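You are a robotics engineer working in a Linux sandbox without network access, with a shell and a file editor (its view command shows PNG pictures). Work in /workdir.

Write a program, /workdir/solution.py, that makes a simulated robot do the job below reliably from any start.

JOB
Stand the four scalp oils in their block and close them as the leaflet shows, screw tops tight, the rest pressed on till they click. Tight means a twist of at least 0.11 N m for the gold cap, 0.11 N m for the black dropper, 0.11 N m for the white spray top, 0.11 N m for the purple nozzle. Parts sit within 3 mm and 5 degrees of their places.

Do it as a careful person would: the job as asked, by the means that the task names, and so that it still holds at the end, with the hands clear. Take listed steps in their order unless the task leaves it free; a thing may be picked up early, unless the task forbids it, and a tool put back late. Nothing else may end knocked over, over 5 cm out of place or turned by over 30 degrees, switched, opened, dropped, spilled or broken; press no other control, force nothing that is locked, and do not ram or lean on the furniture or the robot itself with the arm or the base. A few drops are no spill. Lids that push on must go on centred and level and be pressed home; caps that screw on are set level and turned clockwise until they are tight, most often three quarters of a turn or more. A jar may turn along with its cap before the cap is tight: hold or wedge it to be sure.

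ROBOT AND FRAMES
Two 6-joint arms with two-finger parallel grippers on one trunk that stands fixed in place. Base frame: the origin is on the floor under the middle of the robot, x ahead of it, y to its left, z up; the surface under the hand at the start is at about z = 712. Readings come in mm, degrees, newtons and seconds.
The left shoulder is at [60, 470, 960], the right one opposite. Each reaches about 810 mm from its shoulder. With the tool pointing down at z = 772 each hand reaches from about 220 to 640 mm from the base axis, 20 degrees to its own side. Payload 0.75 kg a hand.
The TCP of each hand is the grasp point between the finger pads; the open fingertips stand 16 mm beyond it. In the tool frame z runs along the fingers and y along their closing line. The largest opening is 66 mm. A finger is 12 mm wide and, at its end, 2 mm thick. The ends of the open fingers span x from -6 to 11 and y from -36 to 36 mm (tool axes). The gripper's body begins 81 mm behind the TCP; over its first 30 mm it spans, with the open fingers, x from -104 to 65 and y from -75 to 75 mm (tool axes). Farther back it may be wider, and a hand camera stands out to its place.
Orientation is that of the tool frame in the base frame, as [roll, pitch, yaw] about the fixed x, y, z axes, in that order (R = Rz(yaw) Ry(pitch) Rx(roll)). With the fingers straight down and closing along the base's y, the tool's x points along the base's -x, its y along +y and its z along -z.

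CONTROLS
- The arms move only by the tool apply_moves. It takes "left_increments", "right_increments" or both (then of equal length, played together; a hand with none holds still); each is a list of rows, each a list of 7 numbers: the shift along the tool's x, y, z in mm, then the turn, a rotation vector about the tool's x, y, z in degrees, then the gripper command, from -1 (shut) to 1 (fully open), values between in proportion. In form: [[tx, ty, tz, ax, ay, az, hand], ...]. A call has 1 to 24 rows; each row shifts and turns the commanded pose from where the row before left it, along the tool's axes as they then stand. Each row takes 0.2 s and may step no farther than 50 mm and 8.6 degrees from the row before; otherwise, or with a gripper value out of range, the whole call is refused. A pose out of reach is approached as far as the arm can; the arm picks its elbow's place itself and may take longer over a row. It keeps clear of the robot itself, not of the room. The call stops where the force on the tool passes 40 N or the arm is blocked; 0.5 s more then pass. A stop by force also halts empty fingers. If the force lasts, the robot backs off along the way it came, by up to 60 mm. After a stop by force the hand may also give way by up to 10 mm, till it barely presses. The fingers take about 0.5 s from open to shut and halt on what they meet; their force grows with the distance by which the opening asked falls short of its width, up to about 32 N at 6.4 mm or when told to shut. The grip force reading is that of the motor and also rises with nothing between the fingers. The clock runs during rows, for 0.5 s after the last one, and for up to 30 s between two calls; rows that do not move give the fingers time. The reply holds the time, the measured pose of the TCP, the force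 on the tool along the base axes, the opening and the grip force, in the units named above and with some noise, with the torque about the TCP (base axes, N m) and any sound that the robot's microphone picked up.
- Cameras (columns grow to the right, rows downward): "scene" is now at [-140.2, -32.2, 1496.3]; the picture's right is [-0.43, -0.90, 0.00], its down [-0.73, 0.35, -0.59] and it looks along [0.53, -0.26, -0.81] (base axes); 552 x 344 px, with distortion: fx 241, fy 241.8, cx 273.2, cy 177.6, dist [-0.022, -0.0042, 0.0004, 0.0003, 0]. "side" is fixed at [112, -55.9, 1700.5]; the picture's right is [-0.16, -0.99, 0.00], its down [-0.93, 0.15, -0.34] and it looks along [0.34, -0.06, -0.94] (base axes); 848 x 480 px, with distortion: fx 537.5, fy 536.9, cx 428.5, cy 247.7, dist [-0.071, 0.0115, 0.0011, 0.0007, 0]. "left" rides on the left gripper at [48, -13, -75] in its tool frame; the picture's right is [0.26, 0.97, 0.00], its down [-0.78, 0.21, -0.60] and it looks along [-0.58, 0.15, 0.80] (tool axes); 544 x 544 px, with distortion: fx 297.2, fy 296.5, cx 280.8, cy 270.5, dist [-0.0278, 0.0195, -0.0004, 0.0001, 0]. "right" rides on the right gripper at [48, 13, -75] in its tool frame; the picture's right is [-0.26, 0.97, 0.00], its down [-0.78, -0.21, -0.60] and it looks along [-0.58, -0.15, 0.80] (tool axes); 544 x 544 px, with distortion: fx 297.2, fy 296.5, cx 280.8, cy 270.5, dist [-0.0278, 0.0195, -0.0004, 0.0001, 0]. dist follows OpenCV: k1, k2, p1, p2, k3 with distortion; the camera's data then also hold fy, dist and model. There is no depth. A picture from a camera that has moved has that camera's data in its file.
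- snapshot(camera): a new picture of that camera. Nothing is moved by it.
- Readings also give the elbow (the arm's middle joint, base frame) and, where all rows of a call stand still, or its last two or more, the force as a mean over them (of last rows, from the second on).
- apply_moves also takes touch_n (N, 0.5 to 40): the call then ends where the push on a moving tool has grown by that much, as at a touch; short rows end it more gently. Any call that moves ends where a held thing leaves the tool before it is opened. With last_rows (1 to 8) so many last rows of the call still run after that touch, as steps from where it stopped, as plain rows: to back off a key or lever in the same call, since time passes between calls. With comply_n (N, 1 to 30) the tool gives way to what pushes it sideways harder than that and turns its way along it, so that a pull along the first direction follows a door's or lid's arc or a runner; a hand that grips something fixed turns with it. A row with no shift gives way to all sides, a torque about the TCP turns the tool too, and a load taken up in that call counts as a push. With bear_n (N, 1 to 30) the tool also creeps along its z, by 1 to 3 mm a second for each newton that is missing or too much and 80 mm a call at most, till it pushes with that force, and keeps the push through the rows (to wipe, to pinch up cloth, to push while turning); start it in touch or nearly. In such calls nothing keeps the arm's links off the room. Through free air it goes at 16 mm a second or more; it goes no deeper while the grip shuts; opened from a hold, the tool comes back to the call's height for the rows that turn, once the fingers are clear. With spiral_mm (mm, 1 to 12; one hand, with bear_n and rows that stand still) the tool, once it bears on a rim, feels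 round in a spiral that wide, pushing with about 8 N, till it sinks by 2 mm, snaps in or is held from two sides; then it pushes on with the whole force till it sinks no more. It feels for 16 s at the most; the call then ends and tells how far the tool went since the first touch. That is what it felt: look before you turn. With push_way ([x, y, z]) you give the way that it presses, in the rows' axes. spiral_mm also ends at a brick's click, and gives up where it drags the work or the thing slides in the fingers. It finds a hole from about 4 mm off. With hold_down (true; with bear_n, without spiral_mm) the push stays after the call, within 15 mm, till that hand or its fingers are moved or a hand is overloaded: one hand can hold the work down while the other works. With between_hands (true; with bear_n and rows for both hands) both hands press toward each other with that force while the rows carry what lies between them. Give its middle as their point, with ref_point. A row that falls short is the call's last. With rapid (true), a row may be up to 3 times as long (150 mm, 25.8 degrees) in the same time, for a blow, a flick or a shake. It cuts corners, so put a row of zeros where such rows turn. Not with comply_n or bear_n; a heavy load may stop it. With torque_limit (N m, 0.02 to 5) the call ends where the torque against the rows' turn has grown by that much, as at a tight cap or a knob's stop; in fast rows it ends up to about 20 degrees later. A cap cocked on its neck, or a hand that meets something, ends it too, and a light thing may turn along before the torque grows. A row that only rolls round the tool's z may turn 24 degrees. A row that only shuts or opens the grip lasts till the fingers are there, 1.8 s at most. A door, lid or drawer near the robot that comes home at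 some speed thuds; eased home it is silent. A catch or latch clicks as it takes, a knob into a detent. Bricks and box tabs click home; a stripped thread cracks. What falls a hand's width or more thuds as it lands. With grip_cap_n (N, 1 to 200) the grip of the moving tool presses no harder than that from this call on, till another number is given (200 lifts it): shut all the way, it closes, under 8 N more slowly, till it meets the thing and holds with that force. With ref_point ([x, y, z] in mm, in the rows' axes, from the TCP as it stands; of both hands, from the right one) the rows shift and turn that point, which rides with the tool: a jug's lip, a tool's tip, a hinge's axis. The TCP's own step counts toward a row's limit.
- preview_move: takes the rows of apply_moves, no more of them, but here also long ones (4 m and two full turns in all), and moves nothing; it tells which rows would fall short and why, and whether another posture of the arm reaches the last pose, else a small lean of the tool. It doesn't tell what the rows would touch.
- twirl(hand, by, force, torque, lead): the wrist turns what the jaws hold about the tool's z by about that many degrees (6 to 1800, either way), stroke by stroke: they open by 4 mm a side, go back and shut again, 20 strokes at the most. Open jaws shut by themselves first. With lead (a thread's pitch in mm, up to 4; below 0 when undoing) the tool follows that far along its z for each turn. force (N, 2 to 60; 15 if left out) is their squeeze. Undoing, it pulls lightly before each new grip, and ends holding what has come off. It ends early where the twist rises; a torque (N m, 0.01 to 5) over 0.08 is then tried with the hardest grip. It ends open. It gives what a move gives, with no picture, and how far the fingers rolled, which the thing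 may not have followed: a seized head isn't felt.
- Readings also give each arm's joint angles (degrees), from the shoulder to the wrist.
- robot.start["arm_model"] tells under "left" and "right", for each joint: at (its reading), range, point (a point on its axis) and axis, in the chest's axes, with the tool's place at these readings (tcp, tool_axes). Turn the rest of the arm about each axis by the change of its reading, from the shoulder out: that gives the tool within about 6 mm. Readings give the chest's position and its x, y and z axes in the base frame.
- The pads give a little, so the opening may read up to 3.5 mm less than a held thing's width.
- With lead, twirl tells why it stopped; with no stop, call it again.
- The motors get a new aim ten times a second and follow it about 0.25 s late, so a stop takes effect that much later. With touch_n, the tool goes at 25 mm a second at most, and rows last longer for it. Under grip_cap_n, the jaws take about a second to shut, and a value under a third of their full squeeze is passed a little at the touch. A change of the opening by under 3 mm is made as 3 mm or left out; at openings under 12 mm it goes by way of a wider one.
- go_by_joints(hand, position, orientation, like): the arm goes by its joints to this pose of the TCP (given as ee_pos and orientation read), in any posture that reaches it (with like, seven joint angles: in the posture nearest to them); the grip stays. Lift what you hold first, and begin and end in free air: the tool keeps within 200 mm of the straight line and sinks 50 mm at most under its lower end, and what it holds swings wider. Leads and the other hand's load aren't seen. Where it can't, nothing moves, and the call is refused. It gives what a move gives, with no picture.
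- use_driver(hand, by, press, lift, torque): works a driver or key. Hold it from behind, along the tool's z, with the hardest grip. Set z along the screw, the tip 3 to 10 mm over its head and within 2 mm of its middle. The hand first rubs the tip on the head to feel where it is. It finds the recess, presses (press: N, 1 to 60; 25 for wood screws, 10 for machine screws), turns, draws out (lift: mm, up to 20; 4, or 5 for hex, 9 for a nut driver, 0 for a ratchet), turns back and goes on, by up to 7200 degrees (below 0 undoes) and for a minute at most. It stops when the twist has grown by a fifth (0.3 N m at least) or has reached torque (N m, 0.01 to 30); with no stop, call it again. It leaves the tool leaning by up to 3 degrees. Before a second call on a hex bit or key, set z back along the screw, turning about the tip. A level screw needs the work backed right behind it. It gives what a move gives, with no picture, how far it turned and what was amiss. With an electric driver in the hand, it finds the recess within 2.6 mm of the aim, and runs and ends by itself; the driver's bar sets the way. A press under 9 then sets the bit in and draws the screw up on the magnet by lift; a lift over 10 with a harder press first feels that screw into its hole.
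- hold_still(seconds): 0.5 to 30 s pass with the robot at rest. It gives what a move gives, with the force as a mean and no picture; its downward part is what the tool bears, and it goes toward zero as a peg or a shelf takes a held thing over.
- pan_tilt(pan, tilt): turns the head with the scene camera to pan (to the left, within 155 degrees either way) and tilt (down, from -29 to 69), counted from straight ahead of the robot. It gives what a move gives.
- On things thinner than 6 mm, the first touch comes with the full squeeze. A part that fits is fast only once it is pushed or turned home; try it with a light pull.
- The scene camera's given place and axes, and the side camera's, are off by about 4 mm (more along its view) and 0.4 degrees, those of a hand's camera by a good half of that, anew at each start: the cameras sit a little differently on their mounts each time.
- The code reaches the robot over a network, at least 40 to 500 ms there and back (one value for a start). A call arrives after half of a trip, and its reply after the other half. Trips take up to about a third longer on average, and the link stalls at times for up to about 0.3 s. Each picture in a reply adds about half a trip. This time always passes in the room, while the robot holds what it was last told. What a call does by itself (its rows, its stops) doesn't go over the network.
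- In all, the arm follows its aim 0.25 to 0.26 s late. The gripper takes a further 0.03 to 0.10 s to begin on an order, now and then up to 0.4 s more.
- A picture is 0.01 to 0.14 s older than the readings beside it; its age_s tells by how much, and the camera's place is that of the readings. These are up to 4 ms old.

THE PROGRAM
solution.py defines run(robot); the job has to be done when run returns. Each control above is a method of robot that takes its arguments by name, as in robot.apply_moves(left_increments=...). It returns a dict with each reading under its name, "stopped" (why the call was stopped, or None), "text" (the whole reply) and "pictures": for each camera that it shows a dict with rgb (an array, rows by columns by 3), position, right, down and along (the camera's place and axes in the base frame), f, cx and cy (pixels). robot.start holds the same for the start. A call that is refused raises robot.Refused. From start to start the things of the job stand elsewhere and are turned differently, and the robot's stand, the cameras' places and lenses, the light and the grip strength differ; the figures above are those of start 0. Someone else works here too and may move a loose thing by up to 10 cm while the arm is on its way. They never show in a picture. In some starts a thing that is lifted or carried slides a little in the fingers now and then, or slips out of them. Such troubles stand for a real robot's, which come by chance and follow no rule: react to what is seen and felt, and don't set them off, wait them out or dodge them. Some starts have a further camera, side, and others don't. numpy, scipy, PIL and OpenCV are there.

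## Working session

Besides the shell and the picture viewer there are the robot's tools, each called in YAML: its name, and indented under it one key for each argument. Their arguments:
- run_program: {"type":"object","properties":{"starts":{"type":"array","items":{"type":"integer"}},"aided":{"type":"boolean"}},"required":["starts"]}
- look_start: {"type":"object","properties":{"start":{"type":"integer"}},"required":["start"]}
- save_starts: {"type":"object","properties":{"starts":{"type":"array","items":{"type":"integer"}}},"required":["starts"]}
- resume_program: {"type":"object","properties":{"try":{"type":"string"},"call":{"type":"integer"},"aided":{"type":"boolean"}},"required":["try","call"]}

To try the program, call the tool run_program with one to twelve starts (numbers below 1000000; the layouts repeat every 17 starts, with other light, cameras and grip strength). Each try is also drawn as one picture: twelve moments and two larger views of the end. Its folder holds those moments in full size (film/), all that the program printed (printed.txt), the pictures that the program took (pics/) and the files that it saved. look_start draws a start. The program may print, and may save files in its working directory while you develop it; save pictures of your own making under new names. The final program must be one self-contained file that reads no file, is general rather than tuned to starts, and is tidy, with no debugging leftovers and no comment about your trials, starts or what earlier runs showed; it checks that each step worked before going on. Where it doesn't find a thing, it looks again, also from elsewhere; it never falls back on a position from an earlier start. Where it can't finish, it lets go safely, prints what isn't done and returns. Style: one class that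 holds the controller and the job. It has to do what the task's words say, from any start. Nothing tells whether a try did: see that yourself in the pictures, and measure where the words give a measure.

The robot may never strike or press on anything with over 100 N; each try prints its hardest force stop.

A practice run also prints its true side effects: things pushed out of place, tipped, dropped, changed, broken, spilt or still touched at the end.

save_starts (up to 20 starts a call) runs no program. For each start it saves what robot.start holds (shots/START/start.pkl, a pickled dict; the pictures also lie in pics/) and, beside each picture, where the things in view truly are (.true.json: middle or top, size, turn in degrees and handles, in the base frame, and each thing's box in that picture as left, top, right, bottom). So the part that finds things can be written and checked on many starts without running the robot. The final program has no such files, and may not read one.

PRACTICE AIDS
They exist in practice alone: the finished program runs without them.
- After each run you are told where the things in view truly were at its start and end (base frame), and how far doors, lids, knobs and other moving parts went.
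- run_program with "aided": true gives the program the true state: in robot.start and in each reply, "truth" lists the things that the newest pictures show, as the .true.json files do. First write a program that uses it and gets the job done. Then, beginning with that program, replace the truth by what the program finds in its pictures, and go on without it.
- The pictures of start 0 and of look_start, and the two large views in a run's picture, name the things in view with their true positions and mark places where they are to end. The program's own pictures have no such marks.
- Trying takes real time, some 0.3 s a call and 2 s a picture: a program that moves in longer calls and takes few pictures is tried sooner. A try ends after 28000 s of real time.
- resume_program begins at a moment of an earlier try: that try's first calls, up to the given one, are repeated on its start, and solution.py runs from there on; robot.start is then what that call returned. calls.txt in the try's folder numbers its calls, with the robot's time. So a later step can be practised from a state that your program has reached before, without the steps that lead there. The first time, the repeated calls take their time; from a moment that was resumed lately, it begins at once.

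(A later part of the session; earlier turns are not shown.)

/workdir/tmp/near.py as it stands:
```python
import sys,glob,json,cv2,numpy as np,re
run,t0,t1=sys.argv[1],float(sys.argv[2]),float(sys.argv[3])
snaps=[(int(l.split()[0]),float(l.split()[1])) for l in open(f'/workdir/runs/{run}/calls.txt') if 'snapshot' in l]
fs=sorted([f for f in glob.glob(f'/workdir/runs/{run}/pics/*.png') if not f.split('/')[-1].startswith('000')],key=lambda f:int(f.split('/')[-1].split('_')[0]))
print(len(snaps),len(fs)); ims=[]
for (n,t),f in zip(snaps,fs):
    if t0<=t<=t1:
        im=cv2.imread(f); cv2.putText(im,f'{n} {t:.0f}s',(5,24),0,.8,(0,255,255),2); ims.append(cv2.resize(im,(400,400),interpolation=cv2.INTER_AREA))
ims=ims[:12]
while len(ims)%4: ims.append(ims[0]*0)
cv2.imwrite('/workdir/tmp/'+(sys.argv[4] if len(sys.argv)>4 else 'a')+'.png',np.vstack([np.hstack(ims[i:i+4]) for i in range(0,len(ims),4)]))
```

run_program:
  starts: [146,147,148,149,150,151,152,158]

```text
start 146: the program ran to its end; ended at 1682 s after 935 calls; force stops 0; side effects: none; picture: runs/048_start146/film.png
truly, at the start (base frame, mm): brown square bottle middle [237.0, 14.0, 752.0], turned -114.0 degrees; blue square bottle middle [504.0, 350.0, 752.0], turned -113.0 degrees; green square bottle middle [449.0, 444.0, 760.0], turned 98.0 degrees; pink square bottle middle [306.0, 324.0, 762.0], turned 42.0 degrees; roller ball plug middle [567.0, -119.0, 795.0], turned -19.0 degrees; gold cap middle [531.0, 17.0, 724.0], turned -53.0 degrees; black dropper middle [549.0, -171.0, 787.0], turned -19.0 degrees; white spray top middle [531.0, -223.0, 776.0], turned -19.0 degrees; clear spray cover middle [324.0, -274.0, 724.0], turned -29.0 degrees; purple nozzle middle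 [257.0, -96.0, 723.0], turned 62.0 degrees; red tip cap middle [359.0, -131.0, 719.0], turned -59.0 degrees; dropper stand middle [549.0, -171.0, 752.0], turned -109.0 degrees; marble bottle block middle [446.0, 90.0, 729.0], turned -90.0 degrees; brass leg middle [296.0, -400.0, 765.0], turned 0.0 degrees; brass leg middle [296.0, -450.0, 765.0], turned 0.0 degrees
truly, at the end (base frame, mm): brown square bottle middle [446.0, 186.0, 760.0], turned -93.0 degrees; blue square bottle middle [446.0, 124.0, 760.0], turned -92.0 degrees; green square bottle middle [446.0, 59.0, 768.0], turned 0.0 degrees; pink square bottle middle [446.0, -6.0, 770.0], turned 88.0 degrees; roller ball plug middle [446.0, 186.0, 803.0], turned -40.0 degrees; gold cap middle [446.0, 186.0, 803.0], turned 113.0 degrees; black dropper middle [446.0, 124.0, 782.0], turned -113.0 degrees; white spray top middle [446.0, 59.0, 787.0], turned -125.0 degrees; clear spray cover middle [446.0, 59.0, 832.0], turned 55.0 degrees; purple nozzle middle [446.0, -6.0, 831.0], turned -102.0 degrees; red tip cap middle [446.0, -6.0, 850.0], turned -168.0 degrees; brass leg middle [296.0, -500.0, 765.0], turned 0.0 degrees; brass leg middle [296.0, -450.0, 765.0], turned 0.0 degrees; brass leg middle [296.0, -550.0, 765.0], turned 0.0 degrees; brass leg middle [296.0, -400.0, 765.0], turned 0.0 degrees; leg block middle [296.0, -475.0, 722.0], turned -90.0 degrees
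All four oils stand closed in their block.

start 147: the program ran to its end; ended at 1656 s after 1024 calls; force stops 0; side effects: none; picture: runs/048_start147/film.png
truly, at the start (base frame, mm): brown square bottle middle [376.0, 182.0, 752.0], turned -112.0 degrees; blue square bottle middle [571.0, 323.0, 752.0], turned -82.0 degrees; green square bottle middle [311.0, 144.0, 760.0], turned 75.0 degrees; pink square bottle middle [395.0, 283.0, 762.0], turned -167.0 degrees; roller ball plug middle [435.0, -237.0, 795.0], turned -7.0 degrees; gold cap middle [518.0, -305.0, 724.0], turned -103.0 degrees; black dropper middle [429.0, -292.0, 787.0], turned -7.0 degrees; white spray top middle [422.0, -346.0, 776.0], turned -7.0 degrees; clear spray cover middle [523.0, -72.0, 724.0], turned 128.0 degrees; purple nozzle middle [549.0, -139.0, 723.0], turned -18.0 degrees; red tip cap middle [364.0, 56.0, 719.0], turned -67.0 degrees; dropper stand middle [429.0, -292.0, 752.0], turned -97.0 degrees; marble bottle block middle [446.0, -10.0, 729.0], turned -90.0 degrees; brass leg middle [296.0, -500.0, 765.0], turned 0.0 degrees; leaflet middle [736.0, -1.0, 845.0], turned -77.0 degrees
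truly, at the end (base frame, mm): brown square bottle middle [446.0, 86.0, 760.0], turned -93.0 degrees; blue square bottle middle [446.0, 24.0, 760.0], turned -92.0 degrees; green square bottle middle [446.0, -40.0, 768.0], turned -92.0 degrees; pink square bottle middle [446.0, -106.0, 770.0], turned -91.0 degrees; roller ball plug middle [446.0, 86.0, 803.0], turned 117.0 degrees; gold cap middle [446.0, 86.0, 803.0], turned -70.0 degrees; black dropper middle [446.0, 24.0, 782.0], turned 163.0 degrees; white spray top middle [446.0, -40.0, 787.0], turned -136.0 degrees; clear spray cover middle [446.0, -40.0, 832.0], turned 152.0 degrees; purple nozzle middle [446.0, -106.0, 831.0], turned -33.0 degrees; red tip cap middle [446.0, -106.0, 850.0], turned 124.0 degrees; brass leg middle [296.0, -500.0, 765.0], turned 0.0 degrees; brass leg middle [296.0, -550.0, 765.0], turned 0.0 degrees; brass leg middle [296.0, -600.0, 765.0], turned 0.0 degrees; brass leg middle [296.0, -650.0, 765.0], turned 0.0 degrees; leg block middle [296.0, -575.0, 722.0], turned -90.0 degrees
1446 s: the red tip cap did not go all the way down
All four oils stand closed in their block.

start 148: the program ran to its end; ended at 1311 s after 857 calls; force stops 0; side effects: none; picture: runs/048_start148/film.png
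truly, at the start (base frame, mm): brown square bottle middle [554.0, 313.0, 752.0], turned -77.0 degrees; blue square bottle middle [322.0, 462.0, 752.0], turned -21.0 degrees; green square bottle middle [535.0, 80.0, 760.0], turned 175.0 degrees; pink square bottle middle [467.0, 453.0, 762.0], turned -84.0 degrees; roller ball plug middle [539.0, -46.0, 795.0], turned 2.0 degrees; gold cap middle [292.0, 90.0, 724.0], turned -101.0 degrees; black dropper middle [541.0, -101.0, 787.0], turned 2.0 degrees; white spray top middle [542.0, -156.0, 776.0], turned 2.0 degrees; clear spray cover middle [246.0, -99.0, 724.0], turned -130.0 degrees; purple nozzle middle [352.0, 53.0, 723.0], turned -123.0 degrees; red tip cap middle [236.0, 74.0, 719.0], turned -134.0 degrees; marble bottle block middle [446.0, 140.0, 729.0], turned -90.0 degrees; dropper stand middle [541.0, -101.0, 752.0], turned -88.0 degrees; brass leg middle [296.0, -350.0, 765.0], turned 0.0 degrees; leaflet middle [716.0, 166.0, 845.0], turned -89.0 degrees; brass leg middle [296.0, -400.0, 765.0], turned 0.0 degrees
truly, at the end (base frame, mm): brown square bottle middle [446.0, 236.0, 760.0], turned -93.0 degrees; blue square bottle middle [446.0, 174.0, 760.0], turned -2.0 degrees; green square bottle middle [446.0, 110.0, 768.0], turned 178.0 degrees; pink square bottle middle [446.0, 44.0, 770.0], turned 179.0 degrees; roller ball plug middle [446.0, 236.0, 803.0], turned 93.0 degrees; gold cap middle [446.0, 236.0, 803.0], turned -80.0 degrees; black dropper middle [446.0, 174.0, 782.0], turned -117.0 degrees; white spray top middle [446.0, 110.0, 787.0], turned 178.0 degrees; clear spray cover middle [446.0, 110.0, 832.0], turned -108.0 degrees; purple nozzle middle [446.0, 44.0, 831.0],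 turned -105.0 degrees; red tip cap middle [446.0, 44.0, 850.0], turned 113.0 degrees; brass leg middle [296.0, -500.0, 765.0], turned 0.0 degrees; brass leg middle [296.0, -450.0, 765.0], turned 0.0 degrees; brass leg middle [296.0, -400.0, 765.0], turned 0.0 degrees; brass leg middle [296.0, -350.0, 765.0], turned 0.0 degrees; leg block middle [296.0, -425.0, 722.0], turned -90.0 degrees
All four oils stand closed in their block.

start 149: the program ran to its end; ended at 1350 s after 879 calls; force stops 0; side effects: none; picture: runs/048_start149/film.png
truly, at the start (base frame, mm): brown square bottle middle [535.0, 103.0, 752.0], turned -131.0 degrees; blue square bottle middle [301.0, 85.0, 752.0], turned -147.0 degrees; green square bottle middle [461.0, 175.0, 760.0], turned -141.0 degrees; pink square bottle middle [420.0, 277.0, 762.0], turned 115.0 degrees; roller ball plug middle [500.0, -212.0, 795.0], turned 7.0 degrees; gold cap middle [297.0, -183.0, 724.0], turned 161.0 degrees; black dropper middle [507.0, -266.0, 787.0], turned 7.0 degrees; white spray top middle [514.0, -321.0, 776.0], turned 7.0 degrees; clear spray cover middle [360.0, 88.0, 724.0], turned -36.0 degrees; purple nozzle middle [413.0, -270.0, 723.0], turned 164.0 degrees; red tip cap middle [272.0, -44.0, 719.0], turned 25.0 degrees; marble bottle block middle [446.0, -10.0, 729.0], turned -90.0 degrees; dropper stand middle [507.0, -266.0, 752.0], turned -83.0 degrees; leaflet middle [712.0, -85.0, 845.0], turned -83.0 degrees; brass leg middle [296.0, -500.0, 765.0], turned 0.0 degrees
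truly, at the end (base frame, mm): brown square bottle middle [446.0, 86.0, 760.0], turned 178.0 degrees; blue square bottle middle [446.0, 24.0, 760.0], turned -92.0 degrees; green square bottle middle [446.0, -40.0, 768.0], turned 89.0 degrees; pink square bottle middle [446.0, -106.0, 770.0], turned 178.0 degrees; roller ball plug middle [446.0, 86.0, 803.0], turned 114.0 degrees; gold cap middle [446.0, 86.0, 803.0], turned -49.0 degrees; black dropper middle [446.0, 24.0, 782.0], turned -27.0 degrees; white spray top middle [446.0, -40.0, 787.0], turned 105.0 degrees; clear spray cover middle [446.0, -40.0, 832.0], turned -66.0 degrees; purple nozzle middle [446.0, -106.0, 831.0], turned -49.0 degrees; red tip cap middle [446.0, -106.0, 850.0], turned 66.0 degrees; brass leg middle [296.0, -500.0, 765.0], turned 0.0 degrees; brass leg middle [296.0, -550.0, 765.0], turned 0.0 degrees; brass leg middle [296.0, -600.0, 765.0], turned 0.0 degrees; brass leg middle [296.0, -650.0, 765.0], turned 0.0 degrees; leg block middle [296.0, -575.0, 722.0], turned -90.0 degrees
All four oils stand closed in their block.

start 150: the program ran to its end; ended at 1462 s after 882 calls; force stops 0; side effects: none; picture: runs/048_start150/film.png
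truly, at the start (base frame, mm): brown square bottle middle [351.0, 214.0, 752.0], turned 101.0 degrees; blue square bottle middle [600.0, 207.0, 752.0], turned -97.0 degrees; green square bottle middle [337.0, 286.0, 760.0], turned -103.0 degrees; pink square bottle middle [374.0, 396.0, 762.0], turned -134.0 degrees; roller ball plug middle [439.0, -114.0, 795.0], turned -17.0 degrees; gold cap middle [319.0, -141.0, 724.0], turned 163.0 degrees; black dropper middle [423.0, -166.0, 787.0], turned -17.0 degrees; white spray top middle [407.0, -219.0, 776.0], turned -17.0 degrees; clear spray cover middle [545.0, 123.0, 724.0], turned 104.0 degrees; purple nozzle middle [338.0, 147.0, 723.0], turned 92.0 degrees; red tip cap middle [362.0, 58.0, 719.0], turned -28.0 degrees; dropper stand middle [423.0, -166.0, 752.0], turned -107.0 degrees; marble bottle block middle [446.0, 140.0, 729.0], turned -90.0 degrees; brass leg middle [296.0, -350.0, 765.0], turned 0.0 degrees; brass leg middle [296.0, -400.0, 765.0], turned 0.0 degrees
truly, at the end (base frame, mm): brown square bottle middle [446.0, 236.0, 760.0], turned 88.0 degrees; blue square bottle middle [446.0, 174.0, 760.0], turned -92.0 degrees; green square bottle middle [446.0, 110.0, 768.0], turned 179.0 degrees; pink square bottle middle [446.0, 44.0, 770.0], turned -91.0 degrees; gold cap middle [446.0, 236.0, 803.0], turned -31.0 degrees; black dropper middle [446.0, 174.0, 782.0], turned -117.0 degrees; white spray top middle [446.0, 110.0, 787.0], turned -136.0 degrees; clear spray cover middle [446.0, 110.0, 832.0], turned 99.0 degrees; purple nozzle middle [446.0, 44.0, 831.0], turned -90.0 degrees; red tip cap middle [446.0, 44.0, 850.0], turned 124.0 degrees; brass leg middle [296.0, -500.0, 765.0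], turned 0.0 degrees; brass leg middle [296.0, -450.0, 765.0], turned 0.0 degrees; brass leg middle [296.0, -400.0, 765.0], turned 0.0 degrees; brass leg middle [296.0, -350.0, 765.0], turned 0.0 degrees; leg block middle [296.0, -425.0, 722.0], turned -90.0 degrees; copper spoon middle [296.0, -642.0, 720.0], turned 90.0 degrees
All four oils stand closed in their block.

start 151: the program ran to its end; ended at 1562 s after 943 calls; force stops 0; side effects: none; picture: runs/048_start151/film.png
truly, at the start (base frame, mm): brown square bottle middle [568.0, 176.0, 752.0], turned -40.0 degrees; blue square bottle middle [412.0, 53.0, 752.0], turned -168.0 degrees; green square bottle middle [315.0, 16.0, 760.0], turned 178.0 degrees; pink square bottle middle [366.0, 119.0, 762.0], turned -53.0 degrees; roller ball plug middle [508.0, -261.0, 795.0], turned -4.0 degrees; gold cap middle [656.0, -322.0, 724.0], turned -91.0 degrees; black dropper middle [504.0, -316.0, 787.0], turned -4.0 degrees; white spray top middle [500.0, -370.0, 776.0], turned -4.0 degrees; clear spray cover middle [625.0, -162.0, 724.0], turned 52.0 degrees; purple nozzle middle [292.0, -119.0, 723.0], turned -163.0 degrees; red tip cap middle [646.0, -388.0, 719.0], turned 67.0 degrees; dropper stand middle [504.0, -316.0, 752.0], turned -94.0 degrees; marble bottle block middle [496.0, -60.0, 729.0], turned -90.0 degrees; brass leg middle [346.0, -550.0, 765.0], turned 0.0 degrees; brass leg middle [346.0, -600.0, 765.0], turned 0.0 degrees; brass leg middle [346.0, -650.0, 765.0], turned 0.0 degrees
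truly, at the end (base frame, mm): brown square bottle middle [496.0, 36.0, 760.0], turned -93.0 degrees; blue square bottle middle [496.0, -26.0, 760.0], turned 178.0 degrees; green square bottle middle [496.0, -90.0, 768.0], turned 178.0 degrees; pink square bottle middle [496.0, -156.0, 770.0], turned -92.0 degrees; roller ball plug middle [496.0, 36.0, 803.0], turned 48.0 degrees; gold cap middle [496.0, 36.0, 803.0], turned -55.0 degrees; black dropper middle [496.0, -26.0, 782.0], turned -11.0 degrees; white spray top middle [496.0, -90.0, 787.0], turned 152.0 degrees; clear spray cover middle [496.0, -90.0, 832.0], turned 82.0 degrees; purple nozzle middle [496.0, -156.0, 831.0], turned -27.0 degrees; red tip cap middle [496.0, -156.0, 850.0], turned 95.0 degrees; brass leg middle [346.0, -550.0, 765.0], turned 0.0 degrees; brass leg middle [346.0, -600.0, 765.0], turned 0.0 degrees; brass leg middle [346.0, -650.0, 765.0], turned 0.0 degrees; leg block middle [346.0, -625.0, 722.0], turned -90.0 degrees; brass leg middle [346.0, -700.0, 765.0], turned 0.0 degrees
All four oils stand closed in their block.

start 152: the program ran to its end; ended at 1566 s after 1002 calls; force stops 0; side effects: none; picture: runs/048_start152/film.png
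truly, at the start (base frame, mm): brown square bottle middle [506.0, 159.0, 752.0], turned -62.0 degrees; blue square bottle middle [521.0, 261.0, 752.0], turned -105.0 degrees; green square bottle middle [595.0, 65.0, 760.0], turned 117.0 degrees; pink square bottle middle [399.0, 86.0, 762.0], turned 144.0 degrees; roller ball plug middle [482.0, -230.0, 795.0], turned 10.0 degrees; gold cap middle [398.0, 4.0, 724.0], turned -78.0 degrees; black dropper middle [491.0, -285.0, 787.0], turned 10.0 degrees; white spray top middle [501.0, -339.0, 776.0], turned 10.0 degrees; clear spray cover middle [357.0, -167.0, 724.0], turned 123.0 degrees; purple nozzle middle [342.0, -64.0, 723.0], turned -30.0 degrees; red tip cap middle [620.0, -310.0, 719.0], turned 24.0 degrees; dropper stand middle [491.0, -285.0, 752.0], turned -80.0 degrees; brass leg middle [346.0, -500.0, 765.0], turned 0.0 degrees; marble bottle block middle [496.0, -10.0, 729.0], turned -90.0 degrees; brass leg middle [346.0, -550.0, 765.0], turned 0.0 degrees; brass leg middle [346.0, -600.0, 765.0], turned 0.0 degrees
truly, at the end (base frame, mm): brown square bottle middle [496.0, 86.0, 760.0], turned -93.0 degrees; blue square bottle middle [496.0, 24.0, 760.0], turned -92.0 degrees; green square bottle middle [496.0, -40.0, 768.0], turned 88.0 degrees; pink square bottle middle [496.0, -106.0, 770.0], turned 178.0 degrees; roller ball plug middle [496.0, 86.0, 803.0], turned 120.0 degrees; gold cap middle [496.0, 86.0, 803.0], turned 161.0 degrees; black dropper middle [496.0, 24.0, 782.0], turned -57.0 degrees; white spray top middle [496.0, -40.0, 787.0], turned 138.0 degrees; clear spray cover middle [496.0, -40.0, 832.0], turned 8.0 degrees; purple nozzle middle [496.0, -106.0, 831.0],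 turned -23.0 degrees; red tip cap middle [496.0, -106.0, 850.0], turned 55.0 degrees; brass leg middle [346.0, -500.0, 765.0], turned 0.0 degrees; brass leg middle [346.0, -550.0, 765.0], turned 0.0 degrees; brass leg middle [346.0, -600.0, 765.0], turned 0.0 degrees; brass leg middle [346.0, -650.0, 765.0], turned 0.0 degrees; leg block middle [346.0, -575.0, 722.0], turned -90.0 degrees
657 s: something holds up the right arm
All four oils stand closed in their block.

start 158: the program ran to its end; ended at 1406 s after 878 calls; force stops 0; side effects: none; picture: runs/048_start158/film.png
truly, at the start (base frame, mm): brown square bottle middle [444.0, 304.0, 752.0], turned 31.0 degrees; blue square bottle middle [570.0, 216.0, 752.0], turned 146.0 degrees; green square bottle middle [618.0, 338.0, 760.0], turned -14.0 degrees; pink square bottle middle [317.0, 157.0, 762.0], turned -107.0 degrees; roller ball plug middle [409.0, -142.0, 795.0], turned 13.0 degrees; gold cap middle [590.0, 107.0, 724.0], turned -65.0 degrees; black dropper middle [422.0, -196.0, 787.0], turned 13.0 degrees; white spray top middle [435.0, -249.0, 776.0], turned 13.0 degrees; clear spray cover middle [313.0, 62.0, 724.0], turned 140.0 degrees; purple nozzle middle [290.0, -161.0, 723.0], turned -65.0 degrees; red tip cap middle [530.0, -261.0, 719.0], turned 71.0 degrees; dropper stand middle [422.0, -196.0, 752.0], turned -77.0 degrees; marble bottle block middle [446.0, 90.0, 729.0], turned -90.0 degrees; brass leg middle [296.0, -400.0, 765.0], turned 0.0 degrees; brass leg middle [296.0, -450.0, 765.0], turned 0.0 degrees
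truly, at the end (base frame, mm): brown square bottle middle [446.0, 186.0, 760.0], turned -2.0 degrees; blue square bottle middle [446.0, 124.0, 760.0], turned 88.0 degrees; green square bottle middle [446.0, 60.0, 768.0], turned -92.0 degrees; pink square bottle middle [447.0, -6.0, 770.0], turned 180.0 degrees; roller ball plug middle [446.0, 186.0, 803.0], turned 97.0 degrees; gold cap middle [446.0, 186.0, 803.0], turned 125.0 degrees; black dropper middle [446.0, 124.0, 782.0], turned -101.0 degrees; white spray top middle [446.0, 60.0, 787.0], turned -117.0 degrees; clear spray cover middle [446.0, 60.0, 832.0], turned 161.0 degrees; purple nozzle middle [447.0, -6.0, 831.0], turned -53.0 degrees; red tip cap middle [447.0, -6.0, 850.0], turned 83.0 degrees; brass leg middle [296.0, -500.0, 765.0], turned 0.0 degrees; brass leg middle [296.0, -450.0, 765.0], turned 0.0 degrees; brass leg middle [296.0, -550.0, 765.0], turned 0.0 degrees; brass leg middle [296.0, -400.0, 765.0], turned 0.0 degrees; leg block middle [296.0, -475.0, 722.0], turned -90.0 degrees
All four oils stand closed in their block.
```

```bash
cd /workdir && python3 tmp/near.py 048_start152 635 680 a; python3 tmp/near.py 048_start147 1420 1450 b; awk '$2>645 && $2<665' runs/048_start152/calls.txt | tr '\n' ';'; echo; awk '$2>1428 && $2<1450' runs/048_start147/calls.txt | tr '\n' ';'; grep -a -c "did not go all the way" runs/0[34]*/log.txt | grep -v ":0"
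```

```text
217 217
254 254
371 646.1 s apply_moves;372 647.0 s apply_moves;373 647.8 s apply_moves;374 648.8 s apply_moves;375 649.8 s apply_moves;376 650.8 s apply_moves;377 656.3 s apply_moves;378 657.4 s apply_moves;379 658.3 s go_by_joints;380 660.4 s apply_moves;381 660.6 s snapshot;382 664.0 s apply_moves;383 664.2 s snapshot;
865 1428.5 s apply_moves;866 1428.7 s snapshot;867 1430.4 s apply_moves;868 1430.5 s snapshot;869 1432.7 s apply_moves;870 1432.9 s snapshot;871 1433.5 s snapshot;872 1435.5 s apply_moves;873 1436.3 s apply_moves;874 1436.5 s snapshot;875 1437.9 s apply_moves;876 1438.8 s apply_moves;877 1439.7 s apply_moves;878 1440.6 s apply_moves;879 1441.5 s apply_moves;880 1442.5 s apply_moves;881 1443.4 s apply_moves;882 1444.2 s apply_moves;883 1445.5 s apply_moves;884 1445.6 s snapshot;885 1448.0 s apply_moves;886 1448.2 s snapshot;runs/033_start63/log.txt:1
runs/034_start68/log.txt:1
```

View /workdir/tmp/a.png

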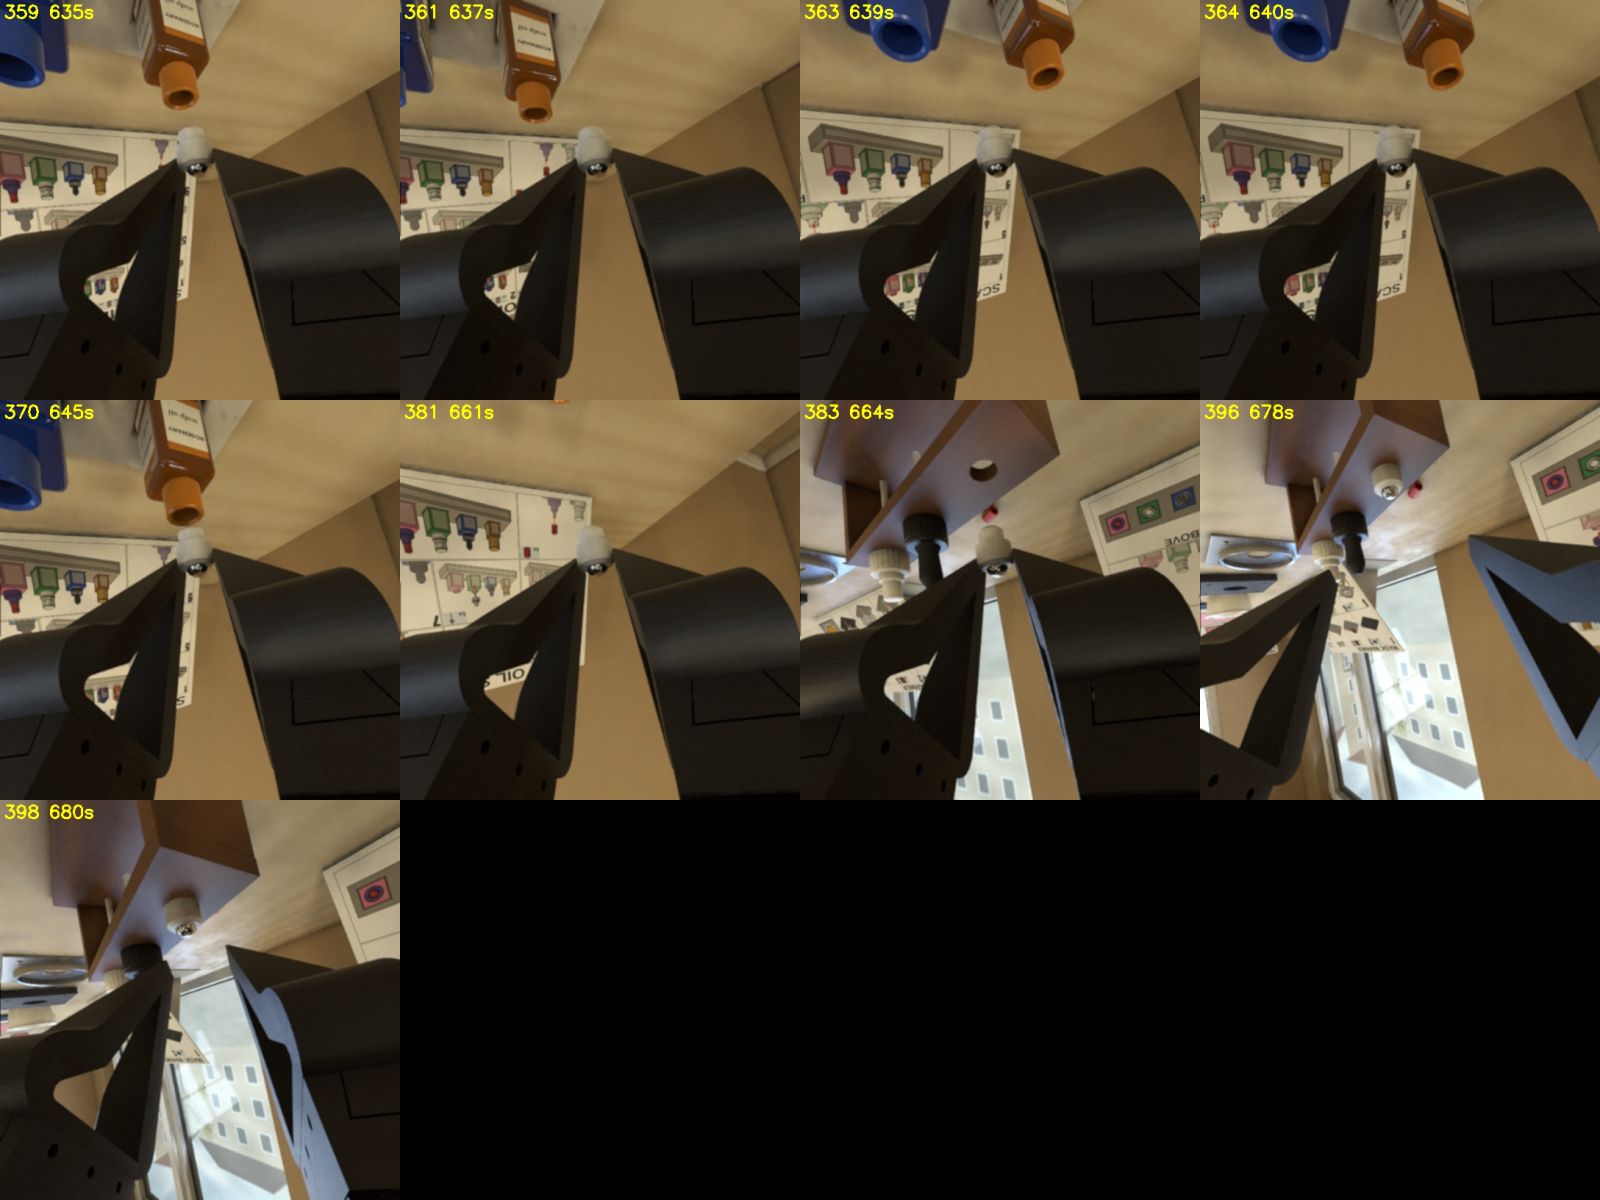

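View /workdir/tmp/b.png

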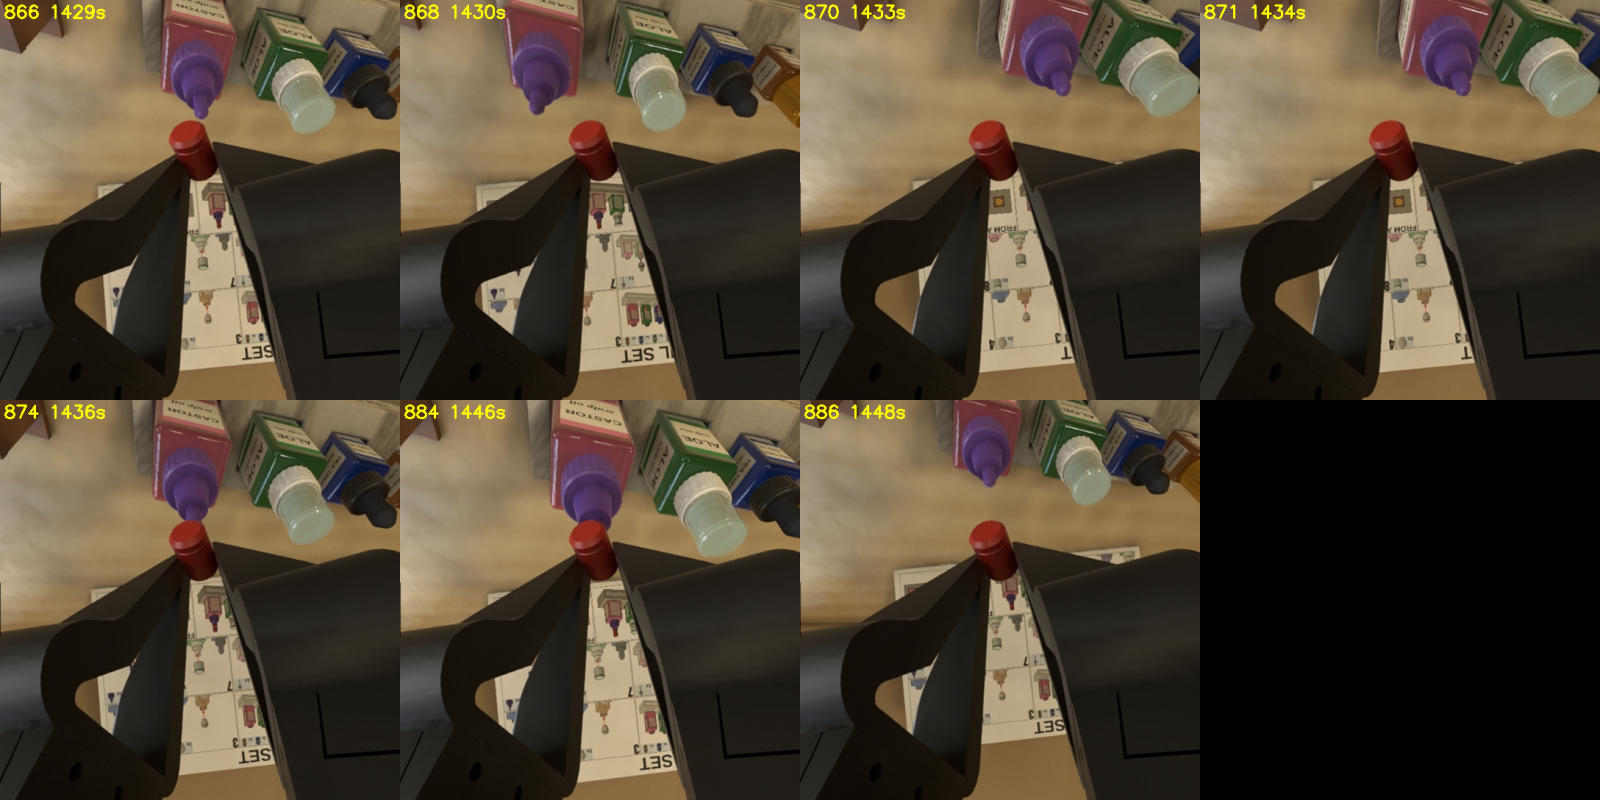

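```bash
cd /workdir && python3 tmp/near.py 048_start147 1370 1429 a;  python3 tmp/near.py 046_start139 1815 1857 b; python3 - <<'E'
import cv2,numpy as np
a,b=cv2.imread('/workdir/tmp/a.png'),cv2.imread('/workdir/tmp/b.png'); cv2.imwrite('/workdir/tmp/a.png',np.vstack([a,b])); print(a.shape,b.shape)
E
```

```text
254 254
284 284
(800, 1600, 3) (800, 1600, 3)
```

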